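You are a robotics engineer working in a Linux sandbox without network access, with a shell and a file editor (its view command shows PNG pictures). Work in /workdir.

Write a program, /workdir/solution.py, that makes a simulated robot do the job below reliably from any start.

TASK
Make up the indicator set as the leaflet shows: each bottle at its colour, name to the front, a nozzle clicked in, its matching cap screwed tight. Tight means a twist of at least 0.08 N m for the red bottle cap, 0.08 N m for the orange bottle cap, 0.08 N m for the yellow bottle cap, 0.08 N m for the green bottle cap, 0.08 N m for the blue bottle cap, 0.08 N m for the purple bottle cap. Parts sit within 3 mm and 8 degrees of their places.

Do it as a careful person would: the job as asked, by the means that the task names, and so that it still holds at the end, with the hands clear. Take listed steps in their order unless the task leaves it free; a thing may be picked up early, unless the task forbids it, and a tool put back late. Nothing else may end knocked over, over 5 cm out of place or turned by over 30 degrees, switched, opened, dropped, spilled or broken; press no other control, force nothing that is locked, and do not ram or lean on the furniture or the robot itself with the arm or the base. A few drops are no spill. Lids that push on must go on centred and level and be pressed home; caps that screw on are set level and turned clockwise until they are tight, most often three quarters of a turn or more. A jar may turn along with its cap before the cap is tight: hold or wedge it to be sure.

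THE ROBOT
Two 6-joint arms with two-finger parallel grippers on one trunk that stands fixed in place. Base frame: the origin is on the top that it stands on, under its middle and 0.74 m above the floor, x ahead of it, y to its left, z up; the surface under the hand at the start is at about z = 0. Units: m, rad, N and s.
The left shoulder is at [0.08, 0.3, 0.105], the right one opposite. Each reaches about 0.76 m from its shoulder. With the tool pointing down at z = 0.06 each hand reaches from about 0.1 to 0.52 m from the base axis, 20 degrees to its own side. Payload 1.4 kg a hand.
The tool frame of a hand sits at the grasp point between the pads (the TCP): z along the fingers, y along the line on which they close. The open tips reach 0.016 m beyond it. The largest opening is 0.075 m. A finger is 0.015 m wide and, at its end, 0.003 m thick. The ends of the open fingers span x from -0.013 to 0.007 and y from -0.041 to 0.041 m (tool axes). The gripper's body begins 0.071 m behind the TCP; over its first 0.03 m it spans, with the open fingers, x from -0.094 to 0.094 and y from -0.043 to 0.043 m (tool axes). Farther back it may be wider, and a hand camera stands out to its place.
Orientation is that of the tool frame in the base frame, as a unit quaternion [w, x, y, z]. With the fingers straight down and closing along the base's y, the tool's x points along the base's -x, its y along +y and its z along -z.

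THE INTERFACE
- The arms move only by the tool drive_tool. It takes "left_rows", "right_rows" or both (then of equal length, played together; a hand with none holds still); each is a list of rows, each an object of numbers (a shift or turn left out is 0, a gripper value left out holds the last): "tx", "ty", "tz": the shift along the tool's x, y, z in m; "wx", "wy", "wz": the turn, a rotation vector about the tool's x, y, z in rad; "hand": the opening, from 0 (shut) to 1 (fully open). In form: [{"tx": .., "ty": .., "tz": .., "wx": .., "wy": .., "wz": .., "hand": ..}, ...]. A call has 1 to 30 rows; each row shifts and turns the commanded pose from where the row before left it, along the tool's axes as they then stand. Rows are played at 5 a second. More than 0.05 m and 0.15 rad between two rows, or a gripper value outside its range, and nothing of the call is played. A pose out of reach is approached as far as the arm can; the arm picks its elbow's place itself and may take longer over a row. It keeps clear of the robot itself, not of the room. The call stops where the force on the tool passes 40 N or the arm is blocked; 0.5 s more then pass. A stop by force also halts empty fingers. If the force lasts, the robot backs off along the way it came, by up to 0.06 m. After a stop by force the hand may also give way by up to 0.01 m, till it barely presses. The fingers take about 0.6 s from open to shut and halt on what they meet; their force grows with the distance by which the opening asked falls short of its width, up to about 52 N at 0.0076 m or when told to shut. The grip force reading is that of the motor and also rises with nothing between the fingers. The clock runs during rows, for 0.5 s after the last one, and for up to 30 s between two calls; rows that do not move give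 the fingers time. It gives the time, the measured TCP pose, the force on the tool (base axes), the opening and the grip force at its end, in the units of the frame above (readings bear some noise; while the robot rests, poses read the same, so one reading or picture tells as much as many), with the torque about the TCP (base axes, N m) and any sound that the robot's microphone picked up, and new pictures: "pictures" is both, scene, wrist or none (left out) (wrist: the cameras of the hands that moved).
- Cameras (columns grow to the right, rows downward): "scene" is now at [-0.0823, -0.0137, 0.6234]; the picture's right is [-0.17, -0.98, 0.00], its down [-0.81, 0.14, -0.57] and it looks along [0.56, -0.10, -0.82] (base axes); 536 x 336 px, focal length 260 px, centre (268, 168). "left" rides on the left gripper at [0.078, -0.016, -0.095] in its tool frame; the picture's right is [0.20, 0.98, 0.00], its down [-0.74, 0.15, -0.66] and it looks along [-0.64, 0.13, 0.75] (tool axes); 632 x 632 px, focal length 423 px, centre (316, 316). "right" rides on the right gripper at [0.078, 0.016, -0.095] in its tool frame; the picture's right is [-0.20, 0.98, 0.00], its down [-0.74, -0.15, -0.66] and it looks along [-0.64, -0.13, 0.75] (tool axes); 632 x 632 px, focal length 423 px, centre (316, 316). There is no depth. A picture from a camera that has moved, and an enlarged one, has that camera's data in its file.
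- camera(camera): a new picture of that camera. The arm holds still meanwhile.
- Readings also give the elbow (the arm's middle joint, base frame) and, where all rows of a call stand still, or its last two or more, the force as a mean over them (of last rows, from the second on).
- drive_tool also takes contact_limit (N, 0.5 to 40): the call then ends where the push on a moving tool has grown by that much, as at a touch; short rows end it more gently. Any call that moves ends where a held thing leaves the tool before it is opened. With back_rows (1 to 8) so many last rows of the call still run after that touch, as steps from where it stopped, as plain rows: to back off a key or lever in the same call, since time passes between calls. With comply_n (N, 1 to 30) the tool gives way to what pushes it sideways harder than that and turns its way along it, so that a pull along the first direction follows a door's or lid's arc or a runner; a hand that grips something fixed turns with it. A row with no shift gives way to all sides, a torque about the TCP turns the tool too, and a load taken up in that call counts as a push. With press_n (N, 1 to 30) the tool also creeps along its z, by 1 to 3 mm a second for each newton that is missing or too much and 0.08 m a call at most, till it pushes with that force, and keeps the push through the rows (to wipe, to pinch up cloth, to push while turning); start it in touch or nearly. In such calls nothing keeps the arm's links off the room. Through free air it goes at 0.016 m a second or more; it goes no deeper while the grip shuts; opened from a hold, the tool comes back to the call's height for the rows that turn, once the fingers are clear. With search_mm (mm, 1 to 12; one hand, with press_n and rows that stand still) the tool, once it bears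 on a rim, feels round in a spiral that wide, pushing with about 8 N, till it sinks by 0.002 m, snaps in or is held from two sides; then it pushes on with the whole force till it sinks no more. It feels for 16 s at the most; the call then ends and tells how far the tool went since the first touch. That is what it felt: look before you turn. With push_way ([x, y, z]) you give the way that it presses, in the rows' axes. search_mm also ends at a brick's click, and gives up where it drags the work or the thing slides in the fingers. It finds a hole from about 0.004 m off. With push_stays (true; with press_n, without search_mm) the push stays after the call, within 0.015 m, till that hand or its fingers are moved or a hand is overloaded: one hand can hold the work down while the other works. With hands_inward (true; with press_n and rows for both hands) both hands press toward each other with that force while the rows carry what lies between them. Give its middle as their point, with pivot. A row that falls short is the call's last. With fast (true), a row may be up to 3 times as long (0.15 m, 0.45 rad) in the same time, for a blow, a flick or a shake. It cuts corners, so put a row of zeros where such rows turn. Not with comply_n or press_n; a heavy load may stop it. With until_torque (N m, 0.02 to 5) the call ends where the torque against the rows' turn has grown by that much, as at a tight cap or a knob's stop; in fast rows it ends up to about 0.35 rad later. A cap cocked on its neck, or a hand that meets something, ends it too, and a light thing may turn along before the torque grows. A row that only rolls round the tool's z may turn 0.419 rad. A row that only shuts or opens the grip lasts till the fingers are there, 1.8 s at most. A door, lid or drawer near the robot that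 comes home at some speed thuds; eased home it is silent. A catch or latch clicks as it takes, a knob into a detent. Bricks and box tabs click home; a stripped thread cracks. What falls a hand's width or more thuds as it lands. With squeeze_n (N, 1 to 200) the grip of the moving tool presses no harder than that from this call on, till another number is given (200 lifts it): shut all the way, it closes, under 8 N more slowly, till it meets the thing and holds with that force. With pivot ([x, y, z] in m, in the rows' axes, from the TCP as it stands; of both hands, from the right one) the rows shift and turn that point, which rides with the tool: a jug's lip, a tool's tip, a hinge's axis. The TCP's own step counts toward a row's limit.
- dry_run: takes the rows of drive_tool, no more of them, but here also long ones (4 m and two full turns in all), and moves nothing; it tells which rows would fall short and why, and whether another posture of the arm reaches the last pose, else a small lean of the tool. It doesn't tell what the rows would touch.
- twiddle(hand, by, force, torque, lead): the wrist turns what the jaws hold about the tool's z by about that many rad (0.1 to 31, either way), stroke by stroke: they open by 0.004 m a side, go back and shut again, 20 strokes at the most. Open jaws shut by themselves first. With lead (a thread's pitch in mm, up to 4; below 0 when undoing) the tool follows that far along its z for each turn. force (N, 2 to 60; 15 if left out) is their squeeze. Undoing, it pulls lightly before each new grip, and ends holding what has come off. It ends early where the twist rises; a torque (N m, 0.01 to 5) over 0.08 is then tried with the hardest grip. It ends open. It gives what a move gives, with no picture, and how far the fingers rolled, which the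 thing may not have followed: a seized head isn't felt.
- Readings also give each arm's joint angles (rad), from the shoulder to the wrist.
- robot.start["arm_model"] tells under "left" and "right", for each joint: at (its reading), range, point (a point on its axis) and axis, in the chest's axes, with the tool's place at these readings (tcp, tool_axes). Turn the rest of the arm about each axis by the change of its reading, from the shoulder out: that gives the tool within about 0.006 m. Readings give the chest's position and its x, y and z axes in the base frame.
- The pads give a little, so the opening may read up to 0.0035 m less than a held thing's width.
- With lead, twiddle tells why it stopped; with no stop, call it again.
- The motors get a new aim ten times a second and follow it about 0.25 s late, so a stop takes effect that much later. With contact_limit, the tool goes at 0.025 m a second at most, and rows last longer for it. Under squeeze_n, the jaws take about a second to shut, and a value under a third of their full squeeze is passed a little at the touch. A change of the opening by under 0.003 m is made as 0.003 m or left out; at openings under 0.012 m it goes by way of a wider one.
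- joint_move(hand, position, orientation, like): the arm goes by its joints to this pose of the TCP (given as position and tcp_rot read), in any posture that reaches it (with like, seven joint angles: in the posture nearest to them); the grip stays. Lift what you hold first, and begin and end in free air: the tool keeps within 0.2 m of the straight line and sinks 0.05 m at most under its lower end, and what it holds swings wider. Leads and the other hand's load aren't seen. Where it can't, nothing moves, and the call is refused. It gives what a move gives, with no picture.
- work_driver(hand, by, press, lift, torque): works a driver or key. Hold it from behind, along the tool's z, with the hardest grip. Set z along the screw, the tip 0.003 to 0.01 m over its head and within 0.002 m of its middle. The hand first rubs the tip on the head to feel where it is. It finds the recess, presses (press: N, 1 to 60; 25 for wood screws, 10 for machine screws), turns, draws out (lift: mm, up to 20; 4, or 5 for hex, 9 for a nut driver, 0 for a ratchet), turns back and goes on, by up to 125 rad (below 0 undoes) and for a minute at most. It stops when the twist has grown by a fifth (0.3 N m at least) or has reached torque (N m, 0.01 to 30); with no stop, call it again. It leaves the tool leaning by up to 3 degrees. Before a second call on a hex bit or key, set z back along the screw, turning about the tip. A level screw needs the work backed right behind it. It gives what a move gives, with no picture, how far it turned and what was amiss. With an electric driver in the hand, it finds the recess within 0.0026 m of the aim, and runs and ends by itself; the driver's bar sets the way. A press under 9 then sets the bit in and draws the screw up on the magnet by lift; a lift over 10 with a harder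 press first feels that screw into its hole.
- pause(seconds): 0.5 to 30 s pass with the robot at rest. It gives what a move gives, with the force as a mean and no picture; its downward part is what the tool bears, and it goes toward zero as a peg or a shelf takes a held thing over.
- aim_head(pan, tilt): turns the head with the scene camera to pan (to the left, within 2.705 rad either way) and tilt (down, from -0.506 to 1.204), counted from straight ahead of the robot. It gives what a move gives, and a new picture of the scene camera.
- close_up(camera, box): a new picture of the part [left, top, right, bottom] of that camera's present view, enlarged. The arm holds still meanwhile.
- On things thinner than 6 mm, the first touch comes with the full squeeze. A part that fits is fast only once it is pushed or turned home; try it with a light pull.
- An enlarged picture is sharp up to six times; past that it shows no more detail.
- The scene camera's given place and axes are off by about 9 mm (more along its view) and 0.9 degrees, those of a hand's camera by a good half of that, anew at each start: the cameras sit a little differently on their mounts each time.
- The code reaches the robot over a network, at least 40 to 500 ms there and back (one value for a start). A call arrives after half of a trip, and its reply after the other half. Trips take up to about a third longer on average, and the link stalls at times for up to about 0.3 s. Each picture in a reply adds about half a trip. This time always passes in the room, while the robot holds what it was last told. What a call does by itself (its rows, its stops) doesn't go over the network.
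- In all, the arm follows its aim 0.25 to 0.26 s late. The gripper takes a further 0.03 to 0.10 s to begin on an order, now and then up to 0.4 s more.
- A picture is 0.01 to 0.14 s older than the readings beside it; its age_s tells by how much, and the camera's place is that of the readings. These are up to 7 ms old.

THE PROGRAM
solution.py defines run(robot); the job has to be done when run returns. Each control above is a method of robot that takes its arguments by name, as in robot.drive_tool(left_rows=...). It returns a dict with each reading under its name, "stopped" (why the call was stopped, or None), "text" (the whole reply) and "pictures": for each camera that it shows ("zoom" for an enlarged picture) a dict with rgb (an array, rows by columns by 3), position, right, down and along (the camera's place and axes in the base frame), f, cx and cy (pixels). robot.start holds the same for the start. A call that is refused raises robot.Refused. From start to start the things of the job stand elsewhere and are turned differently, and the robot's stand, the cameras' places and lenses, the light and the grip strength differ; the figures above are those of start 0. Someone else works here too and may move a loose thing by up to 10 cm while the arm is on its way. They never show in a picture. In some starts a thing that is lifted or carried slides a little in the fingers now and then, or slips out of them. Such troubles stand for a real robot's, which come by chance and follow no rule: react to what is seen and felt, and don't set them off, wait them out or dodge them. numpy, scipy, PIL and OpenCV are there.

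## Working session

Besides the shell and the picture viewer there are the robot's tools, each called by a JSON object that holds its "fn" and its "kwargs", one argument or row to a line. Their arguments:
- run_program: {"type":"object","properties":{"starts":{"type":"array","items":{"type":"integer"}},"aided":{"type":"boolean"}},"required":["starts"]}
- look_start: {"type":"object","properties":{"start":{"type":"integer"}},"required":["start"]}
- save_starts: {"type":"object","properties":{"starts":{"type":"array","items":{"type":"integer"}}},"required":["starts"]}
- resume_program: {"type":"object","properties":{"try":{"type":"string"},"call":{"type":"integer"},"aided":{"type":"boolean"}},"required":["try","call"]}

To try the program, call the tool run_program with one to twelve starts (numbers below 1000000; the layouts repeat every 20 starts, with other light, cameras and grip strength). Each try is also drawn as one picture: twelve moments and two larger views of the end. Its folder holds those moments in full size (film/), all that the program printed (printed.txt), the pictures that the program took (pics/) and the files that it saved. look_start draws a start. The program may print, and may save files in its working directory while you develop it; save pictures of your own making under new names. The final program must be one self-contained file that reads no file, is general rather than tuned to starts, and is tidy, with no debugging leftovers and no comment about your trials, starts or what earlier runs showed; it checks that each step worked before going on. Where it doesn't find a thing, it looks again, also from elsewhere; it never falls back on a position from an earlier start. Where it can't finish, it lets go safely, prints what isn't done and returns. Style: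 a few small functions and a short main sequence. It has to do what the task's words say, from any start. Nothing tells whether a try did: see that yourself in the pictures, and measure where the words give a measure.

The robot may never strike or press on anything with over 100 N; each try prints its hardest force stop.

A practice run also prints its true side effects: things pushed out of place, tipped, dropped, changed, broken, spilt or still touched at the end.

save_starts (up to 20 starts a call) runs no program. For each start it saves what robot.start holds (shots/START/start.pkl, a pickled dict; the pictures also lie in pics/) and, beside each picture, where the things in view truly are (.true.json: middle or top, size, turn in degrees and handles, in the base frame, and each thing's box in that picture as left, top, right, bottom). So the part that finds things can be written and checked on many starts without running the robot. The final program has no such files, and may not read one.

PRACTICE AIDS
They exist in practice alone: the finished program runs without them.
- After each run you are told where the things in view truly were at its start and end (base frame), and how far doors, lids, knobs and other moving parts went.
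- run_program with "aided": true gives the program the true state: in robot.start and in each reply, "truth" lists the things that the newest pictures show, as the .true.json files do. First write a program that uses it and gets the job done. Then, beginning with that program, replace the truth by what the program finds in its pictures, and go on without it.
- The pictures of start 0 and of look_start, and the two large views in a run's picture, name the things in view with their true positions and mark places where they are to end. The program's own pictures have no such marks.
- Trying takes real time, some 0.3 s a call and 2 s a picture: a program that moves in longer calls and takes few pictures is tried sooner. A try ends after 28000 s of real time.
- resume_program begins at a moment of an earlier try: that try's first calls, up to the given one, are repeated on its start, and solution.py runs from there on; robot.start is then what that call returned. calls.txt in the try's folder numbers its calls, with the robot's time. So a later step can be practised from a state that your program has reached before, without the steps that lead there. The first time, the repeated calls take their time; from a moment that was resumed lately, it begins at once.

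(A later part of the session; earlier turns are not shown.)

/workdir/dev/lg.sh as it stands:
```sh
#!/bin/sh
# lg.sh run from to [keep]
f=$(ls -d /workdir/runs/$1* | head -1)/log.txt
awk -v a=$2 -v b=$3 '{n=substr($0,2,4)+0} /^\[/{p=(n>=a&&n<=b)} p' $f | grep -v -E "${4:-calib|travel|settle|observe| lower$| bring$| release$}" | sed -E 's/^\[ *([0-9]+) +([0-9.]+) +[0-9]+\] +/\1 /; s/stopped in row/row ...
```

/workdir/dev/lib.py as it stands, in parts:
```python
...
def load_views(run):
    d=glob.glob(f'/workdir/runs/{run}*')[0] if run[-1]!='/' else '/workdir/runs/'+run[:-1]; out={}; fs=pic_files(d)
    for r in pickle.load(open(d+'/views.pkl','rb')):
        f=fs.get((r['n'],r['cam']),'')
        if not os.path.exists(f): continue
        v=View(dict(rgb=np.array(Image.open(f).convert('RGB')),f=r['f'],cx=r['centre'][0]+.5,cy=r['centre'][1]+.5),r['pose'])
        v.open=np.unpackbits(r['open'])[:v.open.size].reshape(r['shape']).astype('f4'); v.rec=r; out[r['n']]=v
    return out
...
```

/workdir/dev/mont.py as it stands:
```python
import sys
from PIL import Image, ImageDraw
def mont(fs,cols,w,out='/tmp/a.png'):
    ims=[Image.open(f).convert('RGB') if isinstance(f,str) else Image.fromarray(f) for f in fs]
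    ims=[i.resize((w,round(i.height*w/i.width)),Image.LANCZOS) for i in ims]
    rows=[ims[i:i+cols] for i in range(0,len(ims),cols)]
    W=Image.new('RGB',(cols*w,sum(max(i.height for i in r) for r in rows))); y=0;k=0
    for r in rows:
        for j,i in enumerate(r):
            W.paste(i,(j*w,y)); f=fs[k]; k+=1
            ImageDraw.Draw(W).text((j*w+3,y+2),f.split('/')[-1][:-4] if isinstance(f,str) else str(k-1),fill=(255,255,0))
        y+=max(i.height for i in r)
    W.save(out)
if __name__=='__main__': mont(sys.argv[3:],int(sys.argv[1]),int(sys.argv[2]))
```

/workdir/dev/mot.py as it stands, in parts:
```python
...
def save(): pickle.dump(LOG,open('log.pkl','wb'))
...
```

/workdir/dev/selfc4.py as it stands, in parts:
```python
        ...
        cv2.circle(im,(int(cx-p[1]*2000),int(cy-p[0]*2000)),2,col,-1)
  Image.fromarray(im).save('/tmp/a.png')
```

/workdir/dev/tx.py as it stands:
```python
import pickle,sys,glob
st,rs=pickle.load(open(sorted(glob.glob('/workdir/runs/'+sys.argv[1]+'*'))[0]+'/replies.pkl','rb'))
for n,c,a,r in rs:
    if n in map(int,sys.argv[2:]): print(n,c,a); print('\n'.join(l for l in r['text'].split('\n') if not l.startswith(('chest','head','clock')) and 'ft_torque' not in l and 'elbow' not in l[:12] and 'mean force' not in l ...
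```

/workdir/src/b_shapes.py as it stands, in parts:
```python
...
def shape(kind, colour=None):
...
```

{"fn": "run_program", "kwargs": {
  "starts": [24,27]
}}

```text
start 24: the program ran to its end; ended at 1120 s after 813 calls; force stops 0; side effects: dr nozzle is still touched; picture: runs/023_start24/film.png
truly, at the start (base frame, m): red dropper bottle middle [0.462, 0.232, 0.038], turned -84.0 degrees; orange dropper bottle middle [0.254, 0.213, 0.038], turned -93.0 degrees; yellow dropper bottle middle [0.377, 0.348, 0.038], turned -62.0 degrees; green dropper bottle middle [0.266, 0.402, 0.038], turned 66.0 degrees; blue dropper bottle middle [0.312, 0.202, 0.038], turned -84.0 degrees; purple dropper bottle middle [0.353, 0.29, 0.038], turned -114.0 degrees; dropper nozzle middle [0.399, 0.097, 0.008], turned 159.0 degrees; red bottle cap middle [0.192, -0.456, 0.02], turned -53.0 degrees; orange bottle cap middle [0.411, -0.386, 0.02], turned -94.0 degrees; yellow bottle cap middle [0.279, -0.307, 0.013], turned -129.0 degrees; dropper nozzle middle [0.4, -0.13, 0.024], turned -90.0 degrees; dropper nozzle middle [0.396, -0.218, 0.008], turned -40.0 degrees; purple bottle cap middle [0.34, -0.272, 0.02], turned -85.0 degrees; leaflet middle [0.554, -0.141, 0.133], turned -90.0 degrees; nozzle block middle [0.4, -0.062, 0.008], turned -90.0 degrees
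truly, at the end (base frame, m): red dropper bottle middle [0.28, 0.083, 0.043], turned -90.0 degrees; orange dropper bottle middle [0.28, 0.025, 0.043], turned -90.0 degrees; yellow dropper bottle middle [0.28, -0.033, 0.043], turned -90.0 degrees; green dropper bottle middle [0.28, -0.091, 0.043], turned -90.0 degrees; blue dropper bottle middle [0.28, -0.149, 0.043], turned -90.0 degrees; purple dropper bottle middle [0.278, -0.206, 0.044], turned -90.0 degrees; dropper nozzle middle [0.274, -0.205, 0.095], turned -163.0 degrees; dropper nozzle middle [0.28, 0.025, 0.088], turned -89.0 degrees; orange bottle cap middle [0.411, -0.386, 0.02], turned -94.0 degrees; dropper nozzle middle [0.28, -0.091, 0.088], turned -75.0 degrees; dropper nozzle middle [0.28, -0.033, 0.088], turned -75.0 degrees; dropper nozzle middle [0.28, -0.149, 0.088], turned -119.0 degrees; dropper nozzle middle [0.281, 0.081, 0.093], turned -119.0 degrees; purple bottle cap middle [0.34, -0.272, 0.02], turned -85.0 degrees; nozzle block middle [0.398, -0.061, 0.008], turned -90.0 degrees; leaflet middle [0.554, -0.141, 0.133], turned -90.0 degrees
robot's body.
Trouble at yellow: the right arm has come too near to the robot's body.
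Trouble at green: the right arm has come too near to the robot's body.
Trouble at blue: the right arm has come too near to the robot's body.
Trouble at red: the right arm has come too near to the robot's body.
Trouble at purple: the right arm has come too near to the robot's body.
Trouble at red: the right arm has come too near to the robot's body.
Trouble at purple: the right arm has come too near to the robot's body.
Trouble at red: the right arm has come too near to the robot's body.
Trouble at purple: the right arm has come too near to the robot's body.
Trouble at red: the right arm has come too near to the robot's body.
Trouble at purple: the right arm has come too near to the robot's body.
Trouble at red: the right arm has come too near to the robot's body.
Trouble at purple: the right arm has come too near to the robot's body.
Trouble at orange: the right arm has come too near to the robot's body.
Trouble at yellow: the right arm has come too near to the robot's body.
Trouble at green: the right arm has come too near to the robot's body.
Trouble at blue: the right arm has come too near to the robot's body.
Trouble at orange: the right arm has come too near to the robot's body.
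Trouble at yellow: the right arm has come too near to the robot's body.
Trouble at green: the right arm has come too near to the robot's body.
Trouble at blue: the right arm has come too near to the robot's body.
Trouble at orange: the right arm has come too near to the robot's body.
Trouble at yellow: the right arm has come too near to the robot's body.
Trouble at green: the right arm has come too near to the robot's body.
Trouble at blue: the right arm has come too near to the robot's body.
Trouble at orange: the right arm has come too near to the robot's body.
Trouble at yellow: the right arm has come too near to the robot's body.
Trouble at green: the right arm has come too near to the robot's body.
Trouble at blue: the right arm has come too near to the robot's body.
Trouble at orange: the right arm has come too near to the robot's body.
Trouble at yellow: the right arm has come too near to the robot's body.
Trouble at green: the right arm has come too near to the robot's body.
Trouble at blue: the right arm has come too near to the robot's body.
Not done: red nozzle, purple nozzle, red cap, orange cap, yellow cap, green cap, blue cap, purple cap.
calls 813 clock 1120.0 real 1940 cpu 97

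start 27: the program ran to its end; ended at 2168 s after 1072 calls; force stops 0; side effects: none; picture: runs/023_start27/film.png
truly, at the start (base frame, m): red dropper bottle middle [0.45, 0.276, 0.038], turned -101.0 degrees; orange dropper bottle middle [0.347, 0.161, 0.038], turned -104.0 degrees; yellow dropper bottle middle [0.371, 0.379, 0.038], turned -64.0 degrees; green dropper bottle middle [0.311, 0.321, 0.038], turned -99.0 degrees; blue dropper bottle middle [0.404, 0.169, 0.038], turned -81.0 degrees; purple dropper bottle middle [0.353, 0.244, 0.038], turned 56.0 degrees; dropper nozzle middle [0.402, 0.095, 0.008], turned 136.0 degrees; dropper nozzle middle [0.336, 0.017, 0.024], turned -84.0 degrees; orange bottle cap middle [0.27, -0.331, 0.02], turned -79.0 degrees; yellow bottle cap middle [0.21, -0.348, 0.02], turned -68.0 degrees; green bottle cap middle [0.474, -0.419, 0.02], turned -90.0 degrees; dropper nozzle middle [0.349, -0.117, 0.024], turned -84.0 degrees; blue bottle cap middle [0.238, -0.28, 0.02], turned -50.0 degrees; dropper nozzle middle [0.353, -0.162, 0.024], turned -84.0 degrees; purple bottle cap middle [0.338, -0.316, 0.02], turned -122.0 degrees; nozzle block middle [0.343, -0.05, 0.008], turned -84.0 degrees
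truly, at the end (base frame, m): red dropper bottle middle [0.28, 0.083, 0.043], turned -90.0 degrees; orange dropper bottle middle [0.28, 0.025, 0.043], turned -90.0 degrees; yellow dropper bottle middle [0.28, -0.033, 0.043], turned -89.0 degrees; green dropper bottle middle [0.28, -0.091, 0.043], turned -88.0 degrees; blue dropper bottle middle [0.28, -0.149, 0.043], turned -90.0 degrees; purple dropper bottle middle [0.28, -0.207, 0.043], turned -90.0 degrees; dropper nozzle middle [0.287, -0.21, 0.089], turned 63.0 degrees; red bottle cap middle [0.28, 0.083, 0.089], turned -166.0 degrees; orange bottle cap middle [0.28, 0.025, 0.095], turned -17.0 degrees; yellow bottle cap middle [0.28, -0.033, 0.089], turned 9.0 degrees; green bottle cap middle [0.28, -0.091, 0.089], turned -148.0 degrees; blue bottle cap middle [0.28, -0.149, 0.089], turned -21.0 degrees; purple bottle cap middle [0.338, -0.316, 0.02], turned -122.0 degrees; nozzle block middle [0.341, -0.05, 0.008], turned -85.0 degrees; leaflet middle [0.6, 0.01, 0.133], turned -91.0 degrees
Trouble at yellow: the nozzle does not go into its place.
Trouble at purple: the nozzle has not stayed in its place.
Trouble at purple: the nozzle is not where it was.
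Trouble at purple: the nozzle is not where it was.
Trouble at purple: the nozzle is not where it was.
Trouble at purple: the nozzle is not where it was.
Trouble at orange: the orange cap has not stayed in its place.
Trouble at green: the green cap is not where it was.
Trouble at green: the green cap is not where it was.
Trouble at green: the green cap is not where it was.
Trouble at green: the green cap is not where it was.
Trouble at green: the green cap is not where it was.
Trouble at orange: the nozzle cannot be gripped where it is.
Trouble at purple: the nozzle is not to be found.
Trouble at orange: the nozzle cannot be gripped where it is.
Trouble at purple: the nozzle is not to be found.
Trouble at orange: the nozzle cannot be gripped where it is.
Trouble at purple: the nozzle is not to be found.
Trouble at orange: the nozzle cannot be gripped where it is.
Trouble at purple: the nozzle is not to be found.
Trouble at orange: the nozzle cannot be gripped where it is.
Trouble at purple: the nozzle is not to be found.
Not done: orange nozzle, purple nozzle, orange cap, purple cap.
calls 1072 clock 2167.4 real 3423 cpu 249
```

```bash
cd /workdir; grep -n -E "fit_nozzle|FAIL|SNAP|screw_cap " runs/023_start24/log.txt | cut -c1-150 | head -70
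```

```text
40:[  43   74.9   124]  SNAP get_ready
63:[  62  103.2   167]  SNAP rack_bottle0
86:[  80  129.2   212]  SNAP rack_bottle1
109:[ 102  160.4   267]  SNAP rack_bottle2
132:[ 122  192.4   312]  SNAP rack_bottle3
178:[ 164  257.8   431]  SNAP rack_bottle4
206:[ 188  293.7   490]     FAIL pick the purple bottle is not where it was
207:[ 188  293.7   490]    FAIL set_in the purple bottle is not where it was
208:[ 188  293.7   490]   FAIL rack_bottle the purple bottle is not where it was
252:[ 220  345.4   569]  SNAP rack_bottle5
261:[ 222  347.3   572]  fit_nozzle 0
291:[ 251  390.1   638]     FAIL pick the grip on the nozzle has missed
292:[ 251  390.1   638]    FAIL set_in the grip on the nozzle has missed
293:[ 251  390.1   638]   FAIL fit_nozzle the grip on the nozzle has missed
295:[ 253  393.6   644]  fit_nozzle 1
324:[ 285  449.8   752]  SNAP fit_nozzle1
325:[ 285  449.8   752]  fit_nozzle 2
349:[ 305  484.5   809]  SNAP fit_nozzle2
350:[ 305  484.5   809]  fit_nozzle 3
373:[ 323  513.6   861]  SNAP fit_nozzle3
374:[ 323  513.6   861]  fit_nozzle 4
407:[ 352  572.8   971]  SNAP fit_nozzle4
408:[ 352  572.8   971]  fit_nozzle 5
462:[ 403  663.8  1129]    FAIL set_in the nozzle has not stayed in its place
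463:[ 403  663.8  1129]   FAIL fit_nozzle the nozzle has not stayed in its place
473:[ 405  665.3  1131]  fit_nozzle 0
536:[ 479  817.1  1400]    FAIL set_in the nozzle has not stayed in its place
537:[ 479  817.1  1400]   FAIL fit_nozzle the nozzle has not stayed in its place
539:[ 480  818.4  1401]  fit_nozzle 5
567:[ 505  871.5  1483]    FAIL set_in the right arm has come too near to the robot's body
568:[ 505  871.5  1483]   FAIL fit_nozzle the right arm has come too near to the robot's body
571:[ 510  875.5  1493]   FAIL check_set the right arm has come too near to the robot's body
572:[ 510  875.5  1493]  fit_nozzle 0
576:[ 511  877.8  1499]     FAIL pick the right arm has come too near to the robot's body
577:[ 511  877.8  1499]    FAIL set_in the right arm has come too near to the robot's body
578:[ 511  877.8  1499]   FAIL fit_nozzle the right arm has come too near to the robot's body
580:[ 515  880.8  1505]  fit_nozzle 5
584:[ 516  881.7  1507]     FAIL pick the right arm has come too near to the robot's body
585:[ 516  881.7  1507]    FAIL set_in the right arm has come too near to the robot's body
586:[ 516  881.7  1507]   FAIL fit_nozzle the right arm has come too near to the robot's body
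589:[ 521  885.5  1516]   FAIL check_set the right arm has come too near to the robot's body
590:[ 521  885.5  1516]  fit_nozzle 0
594:[ 522  887.5  1520]     FAIL pick the right arm has come too near to the robot's body
595:[ 522  887.5  1520]    FAIL set_in the right arm has come too near to the robot's body
596:[ 522  887.5  1520]   FAIL fit_nozzle the right arm has come too near to the robot's body
598:[ 526  890.6  1525]  fit_nozzle 5
602:[ 527  891.6  1527]     FAIL pick the right arm has come too near to the robot's body
603:[ 527  891.6  1527]    FAIL set_in the right arm has come too near to the robot's body
604:[ 527  891.6  1527]   FAIL fit_nozzle the right arm has come too near to the robot's body
607:[ 532  895.4  1533]   FAIL check_set the right arm has come too near to the robot's body
608:[ 532  895.4  1533]  fit_nozzle 0
612:[ 533  897.6  1539]     FAIL pick the right arm has come too near to the robot's body
613:[ 533  897.6  1539]    FAIL set_in the right arm has come too near to the robot's body
614:[ 533  897.6  1539]   FAIL fit_nozzle the right arm has come too near to the robot's body
616:[ 537  900.6  1544]  fit_nozzle 5
620:[ 538  901.7  1546]     FAIL pick the right arm has come too near to the robot's body
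621:[ 538  901.7  1546]    FAIL set_in the right arm has come too near to the robot's body
622:[ 538  901.7  1546]   FAIL fit_nozzle the right arm has come too near to the robot's body
625:[ 543  905.5  1553]   FAIL check_set the right arm has come too near to the robot's body
626:[ 543  905.5  1553]  screw_cap 1
628:[ 544  906.2  1555]     FAIL survey the right arm has come too near to the robot's body
629:[ 544  906.2  1555]    FAIL set_in the right arm has come too near to the robot's body
630:[ 544  906.2  1555]   FAIL screw_cap the right arm has come too near to the robot's body
632:[ 548  909.3  1561]  screw_cap 2
634:[ 549  910.0  1562]     FAIL survey the right arm has come too near to the robot's body
635:[ 549  910.0  1562]    FAIL set_in the right arm has come too near to the robot's body
636:[ 549  910.0  1562]   FAIL screw_cap the right arm has come too near to the robot's body
638:[ 553  913.1  1568]  screw_cap 3
640:[ 554  913.8  1569]     FAIL survey the right arm has come too near to the robot's body
641:[ 554  913.8  1569]    FAIL set_in the right arm has come too near to the robot's body
```

View /workdir/runs/023_start24/film.png

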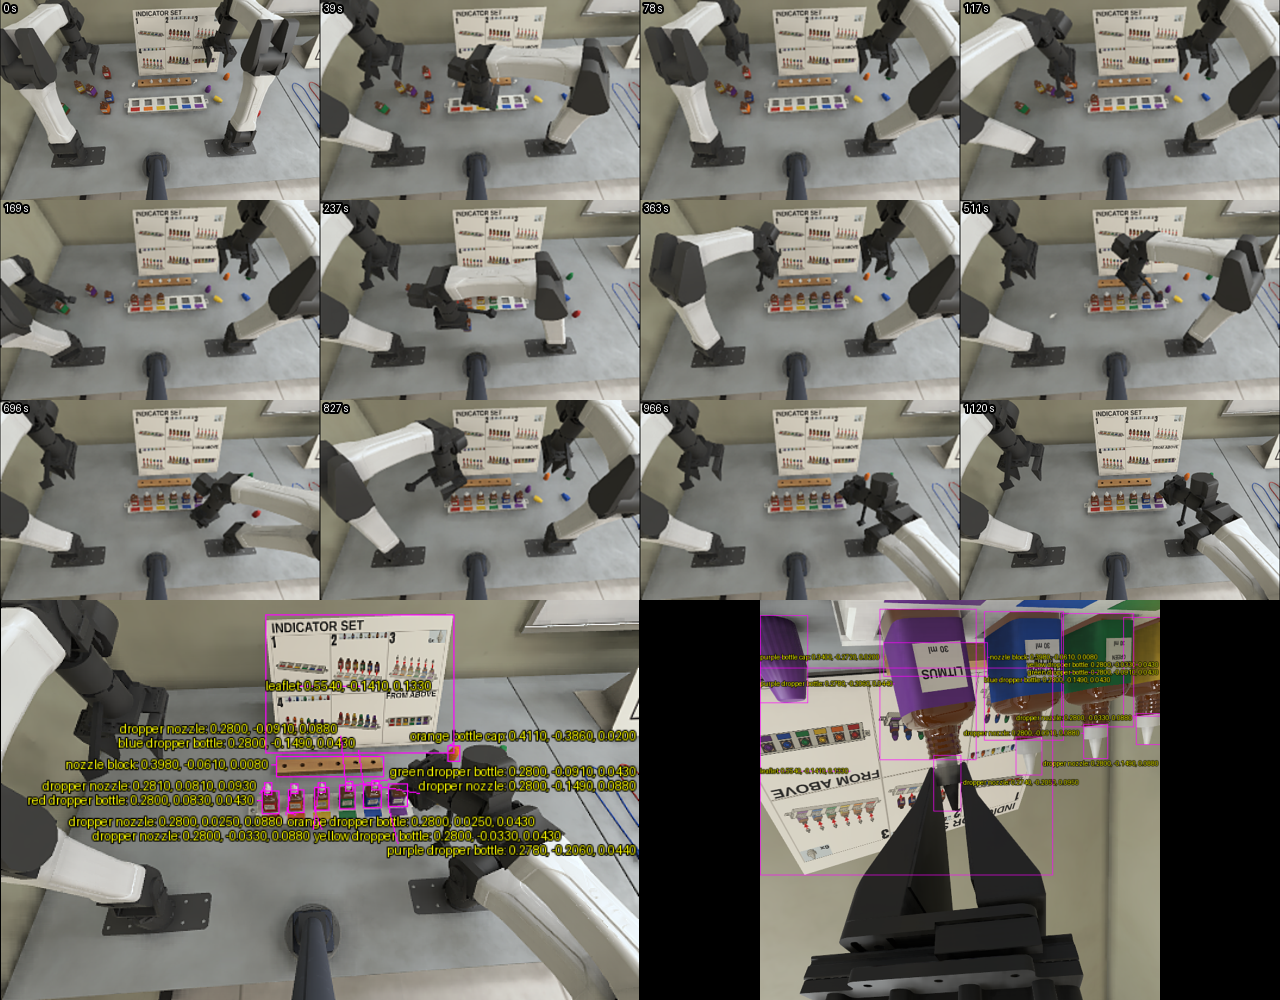

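```bash
cd /workdir && W=260 sh dev/lg.sh 023_start24 222 253 'travel|xx'; echo ......; W=260 sh dev/lg.sh 023_start24 352 405 'travel|xx'
```

```text
222 rise red bottle 0.5 [0.0 0.2 0.5 | -0.1 0.4 -0.2] score 0.98 shown 1.00
222 rise orange bottle -0.1 [0.0 -0.1 -0.1 | 0.3 0.6 0.2] score 0.99 shown 1.00
222 rise yellow bottle 1.6 [-0.0 0.1 1.6 | -0.2 0.2 -0.3] score 0.94 shown 1.00
222 rise green bottle 1.9 [0.0 0.0 1.9 | -0.3 0.1 -0.1] score 0.89 shown 1.00
222 rise blue bottle 1.8 [0.0 0.0 1.8 | -0.4 0.2 -0.5] score 0.98 shown 1.00
222 rise purple bottle 0.4 [0.1 -0.0 0.4 | -0.1 0.2 -0.3] score 0.93 shown 1.00
222 fit_nozzle 0
222 set_in nozzle
222 plan nozzle (375.1,103.2,7.5 h-22 l90.0) [0. 0. 0. 0.] left cost 7.89 (382.9,100.1,19.7 h158 l160.0) spot (220.0,285.5,7.5 h-90 l90.0) cpu 0.8
222 pick nozzle
225 observe cpu 0.3 block 1.2; nozzle 10.7; nozzle 2.4; nozzle 1.1 LOST []
226 settle 1 [3.9 -2.3 3.0 | 0.1 -0.5 -0.6] -> [0.3 -0.6 -2.5 | 0.4 0.2 -0.2]
227 left {'cl': 8} tool (382.9,98.6,23.2 h159 l159.3) w30.9 F [-0.6, -0.2, 0.3] g 0.0 
230 settle 3 [1.1 -1.6 3.4 | -0.4 -0.6 -0.3] -> [-0.8 -0.0 -0.9 | 0.1 0.4 0.0]
231 left {'squeeze_n': 35} tool (381.4,100.4,19.3 h159 l160.3) w13.8 F [1.2, 0.1, 0.0] g 34.5 
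232 put_down
232 bring
235 hold [-0.5 -0.1  0.3 -0.   2.2 -0. ] foot [-0.1 -0.1 0.2 | 2.2 -0.0 0.0] score 1.00 shown 0.55
235 observe cpu 0.3  LOST []
235 lower
236 settle 1 [-0.1 -0.4 0.0 | 2.1 -0.1 -0.5] -> [-0.3 -0.1 -0.2 | 0.4 -0.0 0.0]
237 left {'cl': 5} tool (222.2,277.5,29.5 h90 l158.0) w13.8 F [0.3, 0.4, -0.4] g 34.1 
237 settle 0 [2.1 -0.8 2.0 | 0.2 -0.1 0.1] -> [2.1 -0.8 2.0 | 0.2 -0.1 0.1]
238 left {'cl': 5} tool (220.3,277.6,22.0 h90 l158.0) w13.8 F [0.4, 0.8, -0.5] g 33.9 stop: row 6 TOUCH {}
238 release
240 plan nozzle (220.3,284.9,7.5 h-90 l90.0) [0. 0. 0. 0.] left cost 4.47 (220.3,264.6,18.1 h90 l145.0) spot None cpu 1.2
240 pick nozzle
243 observe cpu 0.3 nozzle 4.3 LOST []
243 settle 0 [0.5 1.9 2.7 | -0.3 -0.1 0.5] -> [0.5 1.9 2.7 | -0.3 -0.1 0.5]
244 left {'cl': 8} tool (227.7,253.2,27.7 h91 l147.6) w29.8 F [-0.7, 1.0, 2.5] g 0.0 stop:  {'the left forearm leant on something, up to 14 N': ''}
248 left {} tool (231.9,249.1,27.1 h91 l148.0) w29.8 F [-0.6, -0.1, 1.3] g 0.3 stop: row 1 the arm was blocked (forearm on something out {'the left forearm leant on something, up to 40 N': '', 'hardest press of base, trunk or arm so far': '40 N'}
250 settle 6 [6.4 -7.3 9.6 | -2.7 -2.9 0.2] -> [8.2 -8.8 5.8 | -2.4 -2.6 -0.2]
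251 left {'squeeze_n': 35} tool (231.2,249.6,20.5 h91 l148.1) w0.0 F [-1.2, 1.0, 4.0] g 15.4 stop:  {'the left forearm leant on something, up to 24 N': '', 'hardest press of base, trunk or arm so far': '40 N'}
251 FAIL pick the grip on the nozzle has missed
251 FAIL set_in the grip on the nozzle has missed
251 FAIL fit_nozzle the grip on the nozzle has missed
251 recover
253 fit_nozzle 1
......
352 calib right 20 jump [0.2 0.4 -0.1 | 0.0 -0.1 -0.0] resid [-0.0 0.4 0.2 | -0.1 -0.2 -0.1] sd [0.67 0.56 0.44 0.21 0.29 0.07]
352 rise nozzle 0.6 [-0.0 0.1 0.6 | -0.2 0.8 -0.0] score 0.96 shown 1.00
352 SNAP fit_nozzle4
352 fit_nozzle 5
352 set_in nozzle
352 plan nozzle (218.4,283.9,7.5 h-53 l90.0) [0. 0. 0. 0.] left cost 5.64 (230.6,267.7,18.1 h127 l145.0) spot (130.0,-60.0,2.0 h-90 l15.0) cpu 1.5
352 pick nozzle
355 observe cpu 0.3 nozzle 2.5 LOST []
356 settle 1 [0.3 -3.3 1.6 | -0.4 -0.4 0.8] -> [-0.9 -1.0 -0.5 | 0.1 0.3 -0.1]
357 left {'cl': 8} tool (231.1,269.7,19.1 h126 l144.8) w29.6 F [-0.3, -0.5, 1.3] g 0.0 stop:  {'hardest press of base, trunk or arm so far': '40 N'}
359 settle 2 [0.9 -0.6 0.9 | -0.1 0.4 -0.6] -> [0.8 -0.3 0.8 | 0.1 0.2 -0.2]
360 left {'squeeze_n': 35} tool (228.4,271.1,19.2 h127 l144.8) w13.6 F [0.7, -0.6, 1.8] g 34.2 stop:  {'hardest press of base, trunk or arm so far': '40 N'}
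361 put_down
361 bring
365 calib left 22 jump [-0.5 0.0 -0.6 | 0.1 0.1 -0.1] resid [-0.3 -0.4 -0.3 | 0.1 0.1 -0.1] sd [1.34 1.25 1.28 0.34 0.35 0.35]
365 hold [ 0.7  0.4  0.   0.1 -0.3 -0.1] foot [0.3 0.4 -0.4 | -0.3 0.1 0.1] score 0.84 shown 0.50
365 observe cpu 0.3 yellow cap 10.5 LOST []
365 lower
365 settle 0 [0.6 0.4 -0.0 | -0.5 0.3 0.2] -> [0.6 0.4 -0.0 | -0.5 0.3 0.2]
366 left {'cl': 5} tool (129.2,-53.4,31.0 h90 l140.3) w13.6 F [0.1, -0.1, 0.5] g 34.6 stop:  {'hardest press of base, trunk or arm so far': '40 N'}
366 settle 0 [-0.4 0.6 -0.3 | -0.0 0.5 -0.1] -> [-0.4 0.6 -0.3 | -0.0 0.5 -0.1]
367 left {'cl': 5} tool (129.3,-54.5,26.0 h90 l139.9) w13.6 F [-0.4, 1.2, -0.5] g 34.4 stop: row 4 TOUCH {'hardest press of base, trunk or arm so far': '40 N'}
367 release
373 calib right 21 jump [-0.3 -0.8 -0.4 | -0.3 0.0 0.1] resid [-0.3 -0.6 -0.3 | -0.2 -0.0 0.1] sd [0.61 0.87 0.92 0.29 0.21 0.17]
373 observe cpu 0.5  LOST []
375 calib right 22 jump [0.2 -0.4 -0.3 | -0.2 -0.0 0.0] resid [0.1 -0.3 -0.3 | -0.2 -0.0 0.0] sd [0.55 0.79 0.82 0.29 0.22 0.15]
375 observe cpu 0.6  LOST []
377 observe cpu 0.5 block 0.0; yellow cap 10.4; purple cap 0.1; nozzle NEW (132.8,-54.5,0.0 h-0 l0.0) LOST []
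377 plan nozzle (132.8,-54.5,0.0 h-0 l0.0) [0. 0. 0. 0.] right cost 0.57 (132.8,-54.5,25.8 h-105 l180.0) spot None cpu 0.0
377 pick nozzle
380 calib right 23 jump [-0.1 -1.0 -0.5 | -0.2 0.0 -0.0] resid [-0.0 -0.6 -0.5 | -0.2 0.0 -0.0] sd [0.69 0.71 0.93 0.32 0.27 0.24]
380 observe cpu 0.1 nozzle 2.2 LOST []
381 settle 1 [0.1 -3.7 -0.1 | 0.1 0.3 -0.4] -> [-0.4 -1.3 -3.3 | -0.6 0.3 0.2]
382 right {'cl': 8} tool (131.8,-50.2,30.3 h-105 l179.8) w29.9 F [0.3, -0.7, 0.5] g 0.1 stop:  {'hardest press of base, trunk or arm so far': '40 N'}
386 settle 4 [0.1 2.5 4.5 | 0.1 -0.1 0.0] -> [0.4 0.7 -0.1 | 0.1 -0.1 0.0]
387 right {'squeeze_n': 35} tool (132.0,-51.8,25.7 h-105 l179.8) w13.8 F [-0.7, 0.0, 0.0] g 33.1 stop:  {'hardest press of base, trunk or arm so far': '40 N'}
388 bring
391 calib right 24 jump [-0.1 0.4 0.2 | -0.0 -0.0 -0.1] resid [-0.1 0.3 0.2 | -0.0 -0.0 -0.1] sd [0.74 0.64 0.68 0.25 0.32 0.1 ]
391 hold [ 0.  0.  0.  0. -0. -0.] foot [0.0 0.0 0.0 | 0.0 -0.0 0.0] score 0.29 shown 0.58
391 lower
391 settle 0 [-0.6 0.3 0.0 | -0.3 -0.1 -0.1] -> [-0.6 0.3 0.0 | -0.3 -0.1 -0.1]
392 right {'cl': 5} tool (270.5,-206.6,114.5 h-166 l179.7) w13.6 F [0.4, 1.1, 0.3] g 32.6 stop:  {'hardest press of base, trunk or arm so far': '40 N'}
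398 settle 6 [-0.1 -1.0 2.8 | 0.0 -0.3 -0.5] -> [-0.4 0.5 -0.1 | 0.1 0.2 0.0]
399 right {'cl': 5} tool (269.1,-206.1,104.4 h-165 l179.9) w13.6 F [0.1, -0.1, 1.5] g 33.3 stop: row 6 TOUCH {'hardest press of base, trunk or arm so far': '40 N'}
400 right {'search_mm': 4, 'press_n': 25} tool (268.9,-205.8,103.5 h-164 l179.3) w13.6 F [0.3, -0.7, 10.4] g 33.1 stop:  {'went': [-0.0003, -0.0001, 0.0], 'hardest press of base, trunk or arm so far': '40 N'}
400 release
403 calib right 25 jump [-0.2 0.2 0.5 | -0.0 -0.0 -0.0] resid [-0.3 0.5 0.6 | -0.0 -0.1 -0.1] sd [0.7  0.6  0.64 0.25 0.32 0.1 ]
403 rise nozzle inf [0.1 0.0 0.5 | -0.0 0.2 -0.0] score 0.00 shown 1.00
403 FAIL set_in the nozzle has not stayed in its place
403 FAIL fit_nozzle the nozzle has not stayed in its place
403 recover
403 check_set
405 rise red bottle 0.3 [0.0 0.2 0.3 | -0.1 0.5 -0.3] score 0.98 shown 1.00
405 rise nozzle 1.3 [-0.1 0.1 1.3 | 0.2 0.0 -0.0] score 1.00 shown 1.00
405 rise nozzle 2.7 [-0.1 0.1 2.7 | 0.2 -0.4 0.0] score 0.97 shown 1.00
405 rise nozzle 2.4 [-0.1 0.2 2.4 | -0.3 -0.6 0.0] score 1.00 shown 1.00
405 rise nozzle 1.1 [-0.1 0.1 1.1 | -0.1 -0.2 -0.0] score 0.93 shown 1.00
405 rise purple bottle 0.5 [0.1 -0.0 0.5 | -0.0 0.3 -0.4] score 0.93 shown 1.00
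405 fit_nozzle 0
```

```bash
cd /workdir && W=260 sh dev/lg.sh 023_start24 405 506 'travel|xx'; cat dev/lib.py
```

```text
405 rise red bottle 0.3 [0.0 0.2 0.3 | -0.1 0.5 -0.3] score 0.98 shown 1.00
405 rise nozzle 1.3 [-0.1 0.1 1.3 | 0.2 0.0 -0.0] score 1.00 shown 1.00
405 rise nozzle 2.7 [-0.1 0.1 2.7 | 0.2 -0.4 0.0] score 0.97 shown 1.00
405 rise nozzle 2.4 [-0.1 0.2 2.4 | -0.3 -0.6 0.0] score 1.00 shown 1.00
405 rise nozzle 1.1 [-0.1 0.1 1.1 | -0.1 -0.2 -0.0] score 0.93 shown 1.00
405 rise purple bottle 0.5 [0.1 -0.0 0.5 | -0.0 0.3 -0.4] score 0.93 shown 1.00
405 fit_nozzle 0
407 calib right 26 jump [0.1 0.5 0.5 | 0.1 -0.1 -0.1] resid [0.1 0.4 0.4 | 0.1 -0.1 -0.1] sd [0.6  0.52 1.02 0.26 0.32 0.15]
407 observe cpu 0.5 orange cap 3.1; yellow cap 2.5; purple cap 2.6; nozzle 5.6; nozzle NEW (359.8,-214.2,7.5 h-75 l90.0) LOST []
407 set_in nozzle
407 plan nozzle (400.6,-227.9,7.5 h135 l90.0) [0. 0. 0. 0.] right cost 7.94 (389.2,-216.5,20.1 h135 l165.0) spot (152.2,-196.6,7.5 h-60 l90.0) cpu 1.2
407 pick nozzle
410 observe cpu 0.9 orange cap 0.0; purple cap 0.8; nozzle 1.2; nozzle 1.0; green cap NEW (394.1,-503.6,0.0 h0 l0.0) LOST []
411 settle 1 [0.7 -2.5 -0.9 | -0.2 -0.0 4.1] -> [2.3 -1.7 -0.7 | -0.1 -0.1 0.1]
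412 right {'cl': 8} tool (392.4,-215.0,23.5 h131 l164.8) w29.8 F [-0.4, 0.6, 0.8] g 0.1 stop:  {'hardest press of base, trunk or arm so far': '40 N'}
415 settle 3 [2.9 -0.1 3.5 | 0.1 -0.4 -0.1] -> [-0.4 -0.5 -0.6 | -0.0 0.1 -0.3]
416 right {'squeeze_n': 35} tool (388.9,-213.6,19.3 h131 l165.0) w13.8 F [-0.3, -0.8, -0.3] g 31.8 stop:  {'hardest press of base, trunk or arm so far': '40 N'}
417 put_down
417 bring
420 calib right 27 jump [0.1 -0.3 0.1 | 0.3 -0.1 -0.3] resid [0.0 -0.3 0.1 | 0.3 -0.1 -0.3] sd [0.19 0.43 0.76 0.27 0.19 0.1 ]
420 hold [-0.9  0.  -0.3  0.   1.3  0. ] foot [-0.3 0.4 0.1 | -1.1 -0.6 -0.0] score 0.81 shown 0.47
420 observe cpu 0.1  LOST []
420 lower
421 settle 1 [0.8 -1.1 -0.0 | -0.6 -1.4 -0.5] -> [-2.0 1.1 -1.2 | 0.0 -0.1 0.7]
422 right {'cl': 5} tool (159.0,-213.8,29.2 h-60 l163.6) w13.8 F [-0.4, 1.0, 1.2] g 31.8 stop:  {'hardest press of base, trunk or arm so far': '40 N'}
423 settle 1 [-2.4 -1.4 2.4 | -0.2 0.5 -0.1] -> [-0.1 0.4 1.2 | -0.2 -0.0 -0.4]
424 right {'cl': 5} tool (161.8,-211.7,21.1 h-60 l163.9) w13.8 F [-0.2, 0.0, 0.3] g 31.9 stop: row 5 TOUCH {'hardest press of base, trunk or arm so far': '40 N'}
424 release
426 plan nozzle (152.7,-195.8,7.5 h-60 l90.0) [0. 0. 0. 0.] right cost 4.82 (162.8,-213.3,18.1 h120 l145.0) spot None cpu 1.4
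426 pick nozzle
429 calib right 28 jump [0.7 0.5 0.2 | 0.0 -0.1 -0.1] resid [0.2 0.4 0.2 | 0.0 0.0 -0.0] sd [0.65 0.36 0.61 0.25 0.3  0.22]
429 observe cpu 0.1 nozzle 1.8 LOST []
430 settle 1 [3.0 -1.2 2.4 | -0.7 -0.3 0.9] -> [-0.0 -0.3 0.3 | -0.0 0.6 -0.3]
431 right {'cl': 8} tool (163.3,-211.7,19.9 h119 l145.2) w29.8 F [0.3, -0.5, 1.8] g 0.1 stop:  {'hardest press of base, trunk or arm so far': '40 N'}
437 settle 6 [1.2 0.1 1.8 | 0.1 -0.4 -0.3] -> [1.1 0.0 1.3 | 0.0 -0.2 -0.2]
438 right {'squeeze_n': 35} tool (157.0,-208.3,19.3 h119 l143.5) w13.8 F [2.8, -2.6, 6.4] g 32.3 stop:  {'hardest press of base, trunk or arm so far': '40 N'}
439 bring
442 hold [-0.5  0.2  0.2  0.1  0.8 -0.2] foot [0.1 0.3 0.1 | -0.7 0.4 0.0] score 0.80 shown 0.30
442 lower
443 settle 1 [3.2 -1.6 0.0 | -0.5 0.9 -0.1] -> [1.2 0.4 -1.3 | -0.3 -0.1 0.1]
444 right {'cl': 5} tool (262.2,74.9,103.0 h-135 l124.1) w13.8 F [0.0, -0.5, 0.2] g 32.0 stop:  {'hardest press of base, trunk or arm so far': '40 N'}
450 settle 6 [-0.9 -0.5 2.5 | -0.1 -0.3 0.2] -> [0.1 0.9 0.8 | 0.1 -0.2 0.1]
451 right {'cl': 5} tool (266.1,81.5,99.5 h-138 l121.4) w13.8 F [-0.9, -0.1, 3.6] g 31.8 stop:  {'hardest press of base, trunk or arm so far': '40 N'}
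452 right {'search_mm': 4, 'press_n': 25} tool (264.3,74.5,95.8 h-145 l114.3) w13.8 F [-0.9, -0.3, 8.1] g 31.9 stop:  {'went': [-0.0016, -0.0075, -0.0024], 'hardest press of base, trunk or arm so far': '40 N'}
453 bring
455 hold [ 0.  0. -0.  0. -0. -0.] foot [0.0 0.0 0.0 | 0.0 -0.0 -0.0] score 0.73 shown 0.44
455 lower
455 settle 0 [1.1 1.3 0.0 | -0.5 0.0 -0.1] -> [1.1 1.3 0.0 | -0.5 0.0 -0.1]
456 right {'cl': 5} tool (261.8,75.3,107.9 h-136 l123.5) w13.8 F [0.2, 0.8, 0.7] g 32.4 stop:  {'hardest press of base, trunk or arm so far': '40 N'}
462 settle 6 [-1.3 -0.1 7.4 | 0.5 -0.5 0.2] -> [0.6 -0.3 0.7 | -0.1 0.1 -0.3]
463 right {'cl': 5} tool (267.0,83.9,101.1 h-138 l120.9) w13.8 F [1.1, -1.4, 1.5] g 32.3 stop: row 7 TOUCH {'hardest press of base, trunk or arm so far': '40 N'}
464 right {'search_mm': 4, 'press_n': 25} tool (268.6,72.6,95.5 h-152 l109.8) w13.8 F [-1.7, -2.6, 7.9] g 32.2 stop:  {'went': [0.0003, -0.0117, -0.0031], 'hardest press of base, trunk or arm so far': '40 N'}
465 bring
467 hold [  6.8  -0.    3.1  -0.  -12.1   0. ] foot [1.0 0.8 -4.6 | 8.4 -8.7 0.3] score 0.85 shown 0.43
467 lower
469 settle 2 [-1.7 -10.5 0.0 | 5.4 -7.7 -0.5] -> [-0.5 1.1 2.7 | 0.6 -0.7 0.2]
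470 right {'cl': 5} tool (266.0,76.9,109.3 h-136 l136.9) w13.8 F [0.4, 0.8, -0.1] g 31.9 stop:  {'hardest press of base, trunk or arm so far': '40 N'}
474 settle 4 [0.9 -0.5 1.9 | -0.4 0.5 -0.1] -> [0.1 -0.0 0.9 | 0.0 -0.2 -0.1]
475 right {'cl': 5} tool (267.7,82.4,101.0 h-136 l133.8) w13.6 F [-0.3, 0.0, 2.4] g 32.3 stop:  {'hardest press of base, trunk or arm so far': '40 N'}
476 right {'search_mm': 4, 'press_n': 25} tool (267.6,83.8,96.2 h-140 l125.7) w13.6 F [-1.4, -2.1, 8.4] g 32.2 stop:  {'went': [0.0009, -0.0023, -0.0034], 'hardest press of base, trunk or arm so far': '40 N'}
476 release
479 rise nozzle inf [-0.1 0.0 1.6 | -0.1 -0.3 -0.0] score 0.19 shown 1.00
479 FAIL set_in the nozzle has not stayed in its place
479 FAIL fit_nozzle the nozzle has not stayed in its place
479 recover
480 fit_nozzle 5
483 observe cpu 0.9 block 0.0 LOST []
485 observe cpu 0.9 block 0.0 LOST []
487 observe cpu 0.7 block 0.0; yellow cap 0.0; purple cap 0.0; nozzle 0.0 LOST []
488 observe cpu 0.4  LOST []
489 observe cpu 0.6 block 2.9; purple cap 0.0; nozzle 0.0; nozzle NEW (319.1,94.4,7.5 h1 l90.0) LOST []
489 set_in nozzle
489 plan nozzle (361.0,-214.2,7.5 h-76 l90.0) [0. 0. 0. 0.] right cost 4.61 (365.9,-233.8,18.1 h104 l145.0) spot None cpu 1.3
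489 pick nozzle
491 observe cpu 0.6 yellow cap 1.6; nozzle 0.0 LOST []
492 settle 1 [-3.4 -0.4 4.8 | -0.2 -0.5 0.4] -> [-2.3 -0.5 -0.9 | -0.0 0.5 0.4]
493 right {'cl': 8} tool (370.2,-234.6,20.7 h104 l145.2) w29.6 F [-0.2, 0.5, 1.0] g 0.0 stop:  {'hardest press of base, trunk or arm so far': '40 N'}
494 settle 1 [4.3 -0.8 2.5 | -0.1 -0.3 -0.4] -> [0.6 0.2 -0.9 | 0.1 0.0 -0.5]
495 right {'squeeze_n': 35} tool (366.3,-233.2,17.1 h104 l144.8) w13.6 F [0.9, -0.3, 0.6] g 34.0 stop:  {'hardest press of base, trunk or arm so far': '40 N'}
496 bring
498 hold [ 0.4  0.1  0.5  0.2  0.6 -0.2] foot [0.0 -0.0 -0.7 | -0.6 0.4 0.0] score 0.59 shown 0.45
498 lower
498 settle 0 [-0.1 -1.2 0.0 | -0.4 0.9 -0.4] -> [-0.1 -1.2 0.0 | -0.4 0.9 -0.4]
499 right {'cl': 5} tool (261.1,-210.2,109.6 h-150 l123.9) w13.6 F [0.2, 0.0, 1.4] g 34.1 stop:  {'hardest press of base, trunk or arm so far': '40 N'}
503 settle 4 [-0.1 0.5 3.2 | -0.2 -0.6 0.5] -> [0.0 -0.3 -1.4 | 0.1 -0.0 -0.3]
504 right {'cl': 5} tool (265.7,-208.5,99.3 h-150 l122.1) w13.6 F [-0.5, -1.1, 2.6] g 34.1 stop:  {'hardest press of base, trunk or arm so far': '40 N'}
505 right {'search_mm': 4, 'press_n': 25} tool (256.4,-205.8,93.5 h-145 l112.7) w13.6 F [-1.0, -1.8, 7.5] g 33.9 stop:  {'went': [-0.0099, 0.001, -0.0028], 'hardest press of base, trunk or arm so far': '40 N'}
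505 FAIL set_in the right arm has come too near to the robot's body
505 FAIL fit_nozzle the right arm has come too near to the robot's body
505 recover
import glob,pickle,json,sys,time
for _f in sorted(glob.glob('/workdir/src/[a-y]_*.py')): exec(compile(open(_f).read(),_f,'exec'))
from PIL import Image
sys.path.insert(0,'/workdir/dev')
from mont import mont
np.set_printoptions(precision=4,suppress=True,linewidth=200)
def draw(view,items,crop=None,size=300,tracer=None):
    """items: list of (pieces,T)"""
    pts=[view.project(apply(T,(tracer or outline)(p,T,view).points)) for p,T in items]
    im=(255*(view.rgb/255.)**0.7).astype('u1'); im[(view.open<0.5)&(np.indices(view.open.shape).sum(0)%6==0)]=[0,120,255]
    if crop:
        a=np.vstack(pts[:1]); c=(a.min(0)+a.max(0))/2; h=np.ptp(a,axis=0).max()*0.5*crop; k=size/(2*h)
        im=cv2.warpAffine(im,np.array([[k,0,size/2-k*c[0]],[0,k,size/2-k*c[1]]]),(size,size),flags=cv2.INTER_CUBIC); pts=[(p-c)*k+size/2 for p in pts]
    for p in pts:
        for u in np.clip(p,-999,9999): cv2.circle(im,tuple((u*16).astype(int)),14,(0,255,255),-1,cv2.LINE_AA,4)
    return im
def truth(s):
    th={}
    for f in glob.glob(f'/workdir/shots/{s}/pics/*.true.json'):
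        for t in json.load(open(f))['things']: th[(t['name'],tuple(t['centre']))]=t
    return list(th.values())
def load_views(run):
    d=glob.glob(f'/workdir/runs/{run}*')[0] if run[-1]!='/' else '/workdir/runs/'+run[:-1]; out={}; fs=pic_files(d)
    for r in pickle.load(open(d+'/views.pkl','rb')):
        f=fs.get((r['n'],r['cam']),'')
        if not os.path.exists(f): continue
        v=View(dict(rgb=np.array(Image.open(f).convert('RGB')),f=r['f'],cx=r['centre'][0]+.5,cy=r['centre'][1]+.5),r['pose'])
        v.open=np.unpackbits(r['open'])[:v.open.size].reshape(r['shape']).astype('f4'); v.rec=r; out[r['n']]=v
    return out
def bench_at(v):
    b=Bench.__new__(Bench); ts=[Thing(**{k:copy.copy(x) for k,x in t.items() if k in Thing.__dataclass_fields__}) for t in v.rec['things']]
    b.rack,b.leaflet,b.block=ts[:3]; b.parts=ts[3:]; b.bottles,b.caps,b.nozzles=ts[3:9],ts[9:15],ts[15:]; b.arms=[]; b.things=ts
    return b
import os
def pic_files(d):
    st,rs=pickle.load(open(d+'/replies.pkl','rb')); fs=sorted(glob.glob(d+'/pics/*.png'),key=lambda f:int(f.split('/')[-1].split('_')[0])); out={}
    for n,_,_,r in [(0,0,0,st)]+rs:
        for c in r['pictures']:
            f=next((f for f in fs if f.endswith(f'_{c}.png') and (n==0)==('/000_' in f)),None)
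            if f: fs.remove(f); out[n,c]=f
    return out
def show_fit(view,pieces,T,size=260,crop=1.35,text=''):
    line=outline(pieces,T,view); uv=view.project(apply(T,line.points)); e,ok,hid=find_edges(view,line,T,2.0)
    miss=abs(((uv-e)*line.normals).sum(1))
    c=(uv.min(0)+uv.max(0))/2; h=np.ptp(uv,axis=0).max()*0.5*crop; k=size/(2*h)
    im=(255*(view.rgb/255.)**0.8).astype('u1'); im=cv2.warpAffine(im,np.array([[k,0,size/2-k*c[0]],[0,k,size/2-k*c[1]]]),(size,size),flags=cv2.INTER_CUBIC)
    for u,o,hd,m in zip((uv-c)*k+size/2,ok,hid,miss): cv2.circle(im,tuple((u*16).astype(int)),20,(0,100,255) if hd else (0,255,0) if o and m<1.5 else (255,0,255),-1,cv2.LINE_AA,4)
    cv2.putText(im,text,(2,size-5),0,0.45,(0,0,0),3); cv2.putText(im,text,(2,size-5),0,0.45,(255,255,255),1)
    return im
def layout_run(n): return glob.glob(f'/workdir/runs/01[567]_start{n}')[0]
def layout(n):
    th = {(t['name'], tuple(t['centre'])): t for t in truth(n)}
    st, rs = pickle.load(open(layout_run(n) + '/replies.pkl', 'rb'))
    for r in [st] + [r[3] for r in rs]:
        for t in r.get('truth', []):
            if not any(k[0] == t['name'] and np.linalg.norm(np.subtract(k[1], t['centre'])) < 0.01 for k in th): th[t['name'], tuple(t['centre'])] = t
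    return list(th.values())
```

```bash
cd /workdir && python3 dev/tx.py 023_start24 244 248 438 505 506 | cut -c1-400; cat > /tmp/v.py <<'E'
import sys; sys.path.insert(0,'/workdir/dev')
from lib import *
V=load_views(sys.argv[1]+'/')
ims=[]
for n in map(int,sys.argv[2:]):
    v=V[n]; im=(255*(v.rgb/255.)**0.8).astype('u1'); im=cv2.resize(im,(420,int(420*im.shape[0]/im.shape[1])),interpolation=cv2.INTER_AREA); im=np.pad(im,((0,max(0,420-im.shape[0])),(0,0),(0,0)))[:420]; cv2.putText(im,str(n),(5,20),0,0.7,(255,255,0),2); ims.append(im)
while len(ims)%3: ims.append(0*ims[0])
Image.fromarray(np.vstack([np.hstack(ims[i:i+3]) for i in range(0,len(ims),3)])).save('/tmp/a.png')
E
cp /tmp/v.py dev/v.py; python3 dev/v.py 023_start24 243 365 380 391 403 442
```

```text
244 drive_tool {'contact_limit': 8}
left_position: [0.2261, 0.2563, 0.0229]
left_tcp_rot: [-0.172, 0.645, 0.717, 0.201]
left_ft_force: [-0.7, 1.0, 2.5]
left_gripper_width: 0.0298
left_grip_force: 0.0
left_joint angles: [0.778, 0.168, 0.0, 2.295, 1.065, 1.953, -0.613]
right_position: [0.2977, -0.3005, 0.1994]
right_tcp_rot: [0.095, 0.0, 0.995, -0.001]
right_ft_force: [0.0, 0.2, -0.1]
right_gripper_width: 0.0474
right_grip_force: 0.0
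right_joint angles: [-0.002, -0.096, 0.0, 1.6, 1.445, 1.573, -0.002]
left joints allow a turn about the tool's z of: [1.396, -2.967]
the left forearm leant on something, up to 14 N

248 drive_tool {}
left_position: [0.2306, 0.2528, 0.0222]
left_tcp_rot: [-0.166, 0.646, 0.717, 0.201]
left_ft_force: [-0.6, -0.1, 1.3]
left_gripper_width: 0.0298
left_grip_force: 0.3
left_joint angles: [0.777, 0.178, 0.0, 2.281, 1.056, 1.955, -0.616]
right_position: [0.2977, -0.3006, 0.1994]
right_tcp_rot: [0.095, 0.001, 0.995, -0.001]
right_ft_force: [-0.7, 0.7, -0.1]
right_gripper_width: 0.0474
right_grip_force: 0.2
right_joint angles: [-0.002, -0.096, 0.0, 1.6, 1.445, 1.573, -0.002]
left joints allow a turn about the tool's z of: [1.396, -2.967]
the left forearm leant on something, up to 40 N
hardest press of base, trunk or arm so far: 40 N
stops so far: 1
stopped in row 1 (left hand): the arm was blocked (forearm on something outside); the commanded pose is now the measured one

438 drive_tool {'squeeze_n': 35}
left_position: [0.2972, 0.2995, 0.2038]
left_tcp_rot: [0.099, -0.003, 0.995, -0.001]
left_ft_force: [0.4, -0.4, -0.7]
left_gripper_width: 0.0296
left_grip_force: 0.0
left_joint angles: [0.0, -0.099, 0.0, 1.587, 1.457, 1.569, 0.007]
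right_position: [0.1588, -0.2115, 0.0116]
right_tcp_rot: [-0.261, 0.477, 0.828, 0.137]
right_ft_force: [2.8, -2.6, 6.4]
right_gripper_width: 0.0138
right_grip_force: 32.3
right_joint angles: [-0.133, -0.003, 0.0, 2.595, 0.963, 1.124, 0.819]
right joints allow a turn about the tool's z of: [0.873, -0.873]
hardest press of base, trunk or arm so far: 40 N
stops so far: 1

505 drive_tool {'search_mm': 4, 'press_n': 25, 'push_way': [0.8652, 0.0195, 0.501]}
left_position: [0.2959, 0.2992, 0.1986]
left_tcp_rot: [0.094, 0.001, 0.996, -0.001]
left_ft_force: [0.1, -0.2, 0.3]
left_gripper_width: 0.075
left_grip_force: 0.1
left_joint angles: [0.002, -0.101, 0.0, 1.609, 1.445, 1.569, 0.0]
right_position: [0.2649, -0.2051, 0.1046]
right_tcp_rot: [0.559, -0.212, 0.792, 0.121]
right_ft_force: [-1.0, -1.8, 7.5]
right_gripper_width: 0.0136
right_grip_force: 33.9
right_joint angles: [0.387, -1.274, 0.0, 2.899, 0.3, 1.489, -0.079]
right hand out of reach, approached as far as the arm can: row 2 (row 2: the arm would meet the robot's body; short by 0.0 m and 0.0 rad)
right joints allow a turn about the tool's z of: [0.0, -0.873]
the right tool went since the first touch: [-0.0099, 0.001, -0.0028]
hardest press of base, trunk or arm so far: 40 N
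stops so far: 1

506 drive_tool {}
left_position: [0.2959, 0.2992, 0.1987]
left_tcp_rot: [0.094, 0.001, 0.996, -0.001]
left_ft_force: [0.8, -0.3, 0.9]
left_gripper_width: 0.075
left_grip_force: 0.1
left_joint angles: [0.002, -0.101, 0.0, 1.609, 1.445, 1.569, 0.0]
right_position: [0.2634, -0.2061, 0.1056]
right_tcp_rot: [0.538, -0.215, 0.807, 0.118]
right_ft_force: [1.3, -0.9, 3.3]
right_gripper_width: 0.0136
right_grip_force: 33.4
right_joint angles: [0.389, -1.218, 0.0, 2.852, 0.342, 1.491, -0.079]
right hand out of reach, approached as far as the arm can: row 2 (row 2: the arm would meet the robot's body; short by 0.004 m and 0.0 rad)
right joints allow a turn about the tool's z of: [0.0, 0.0]
hardest press of base, trunk or arm so far: 40 N
stops so far: 1
```

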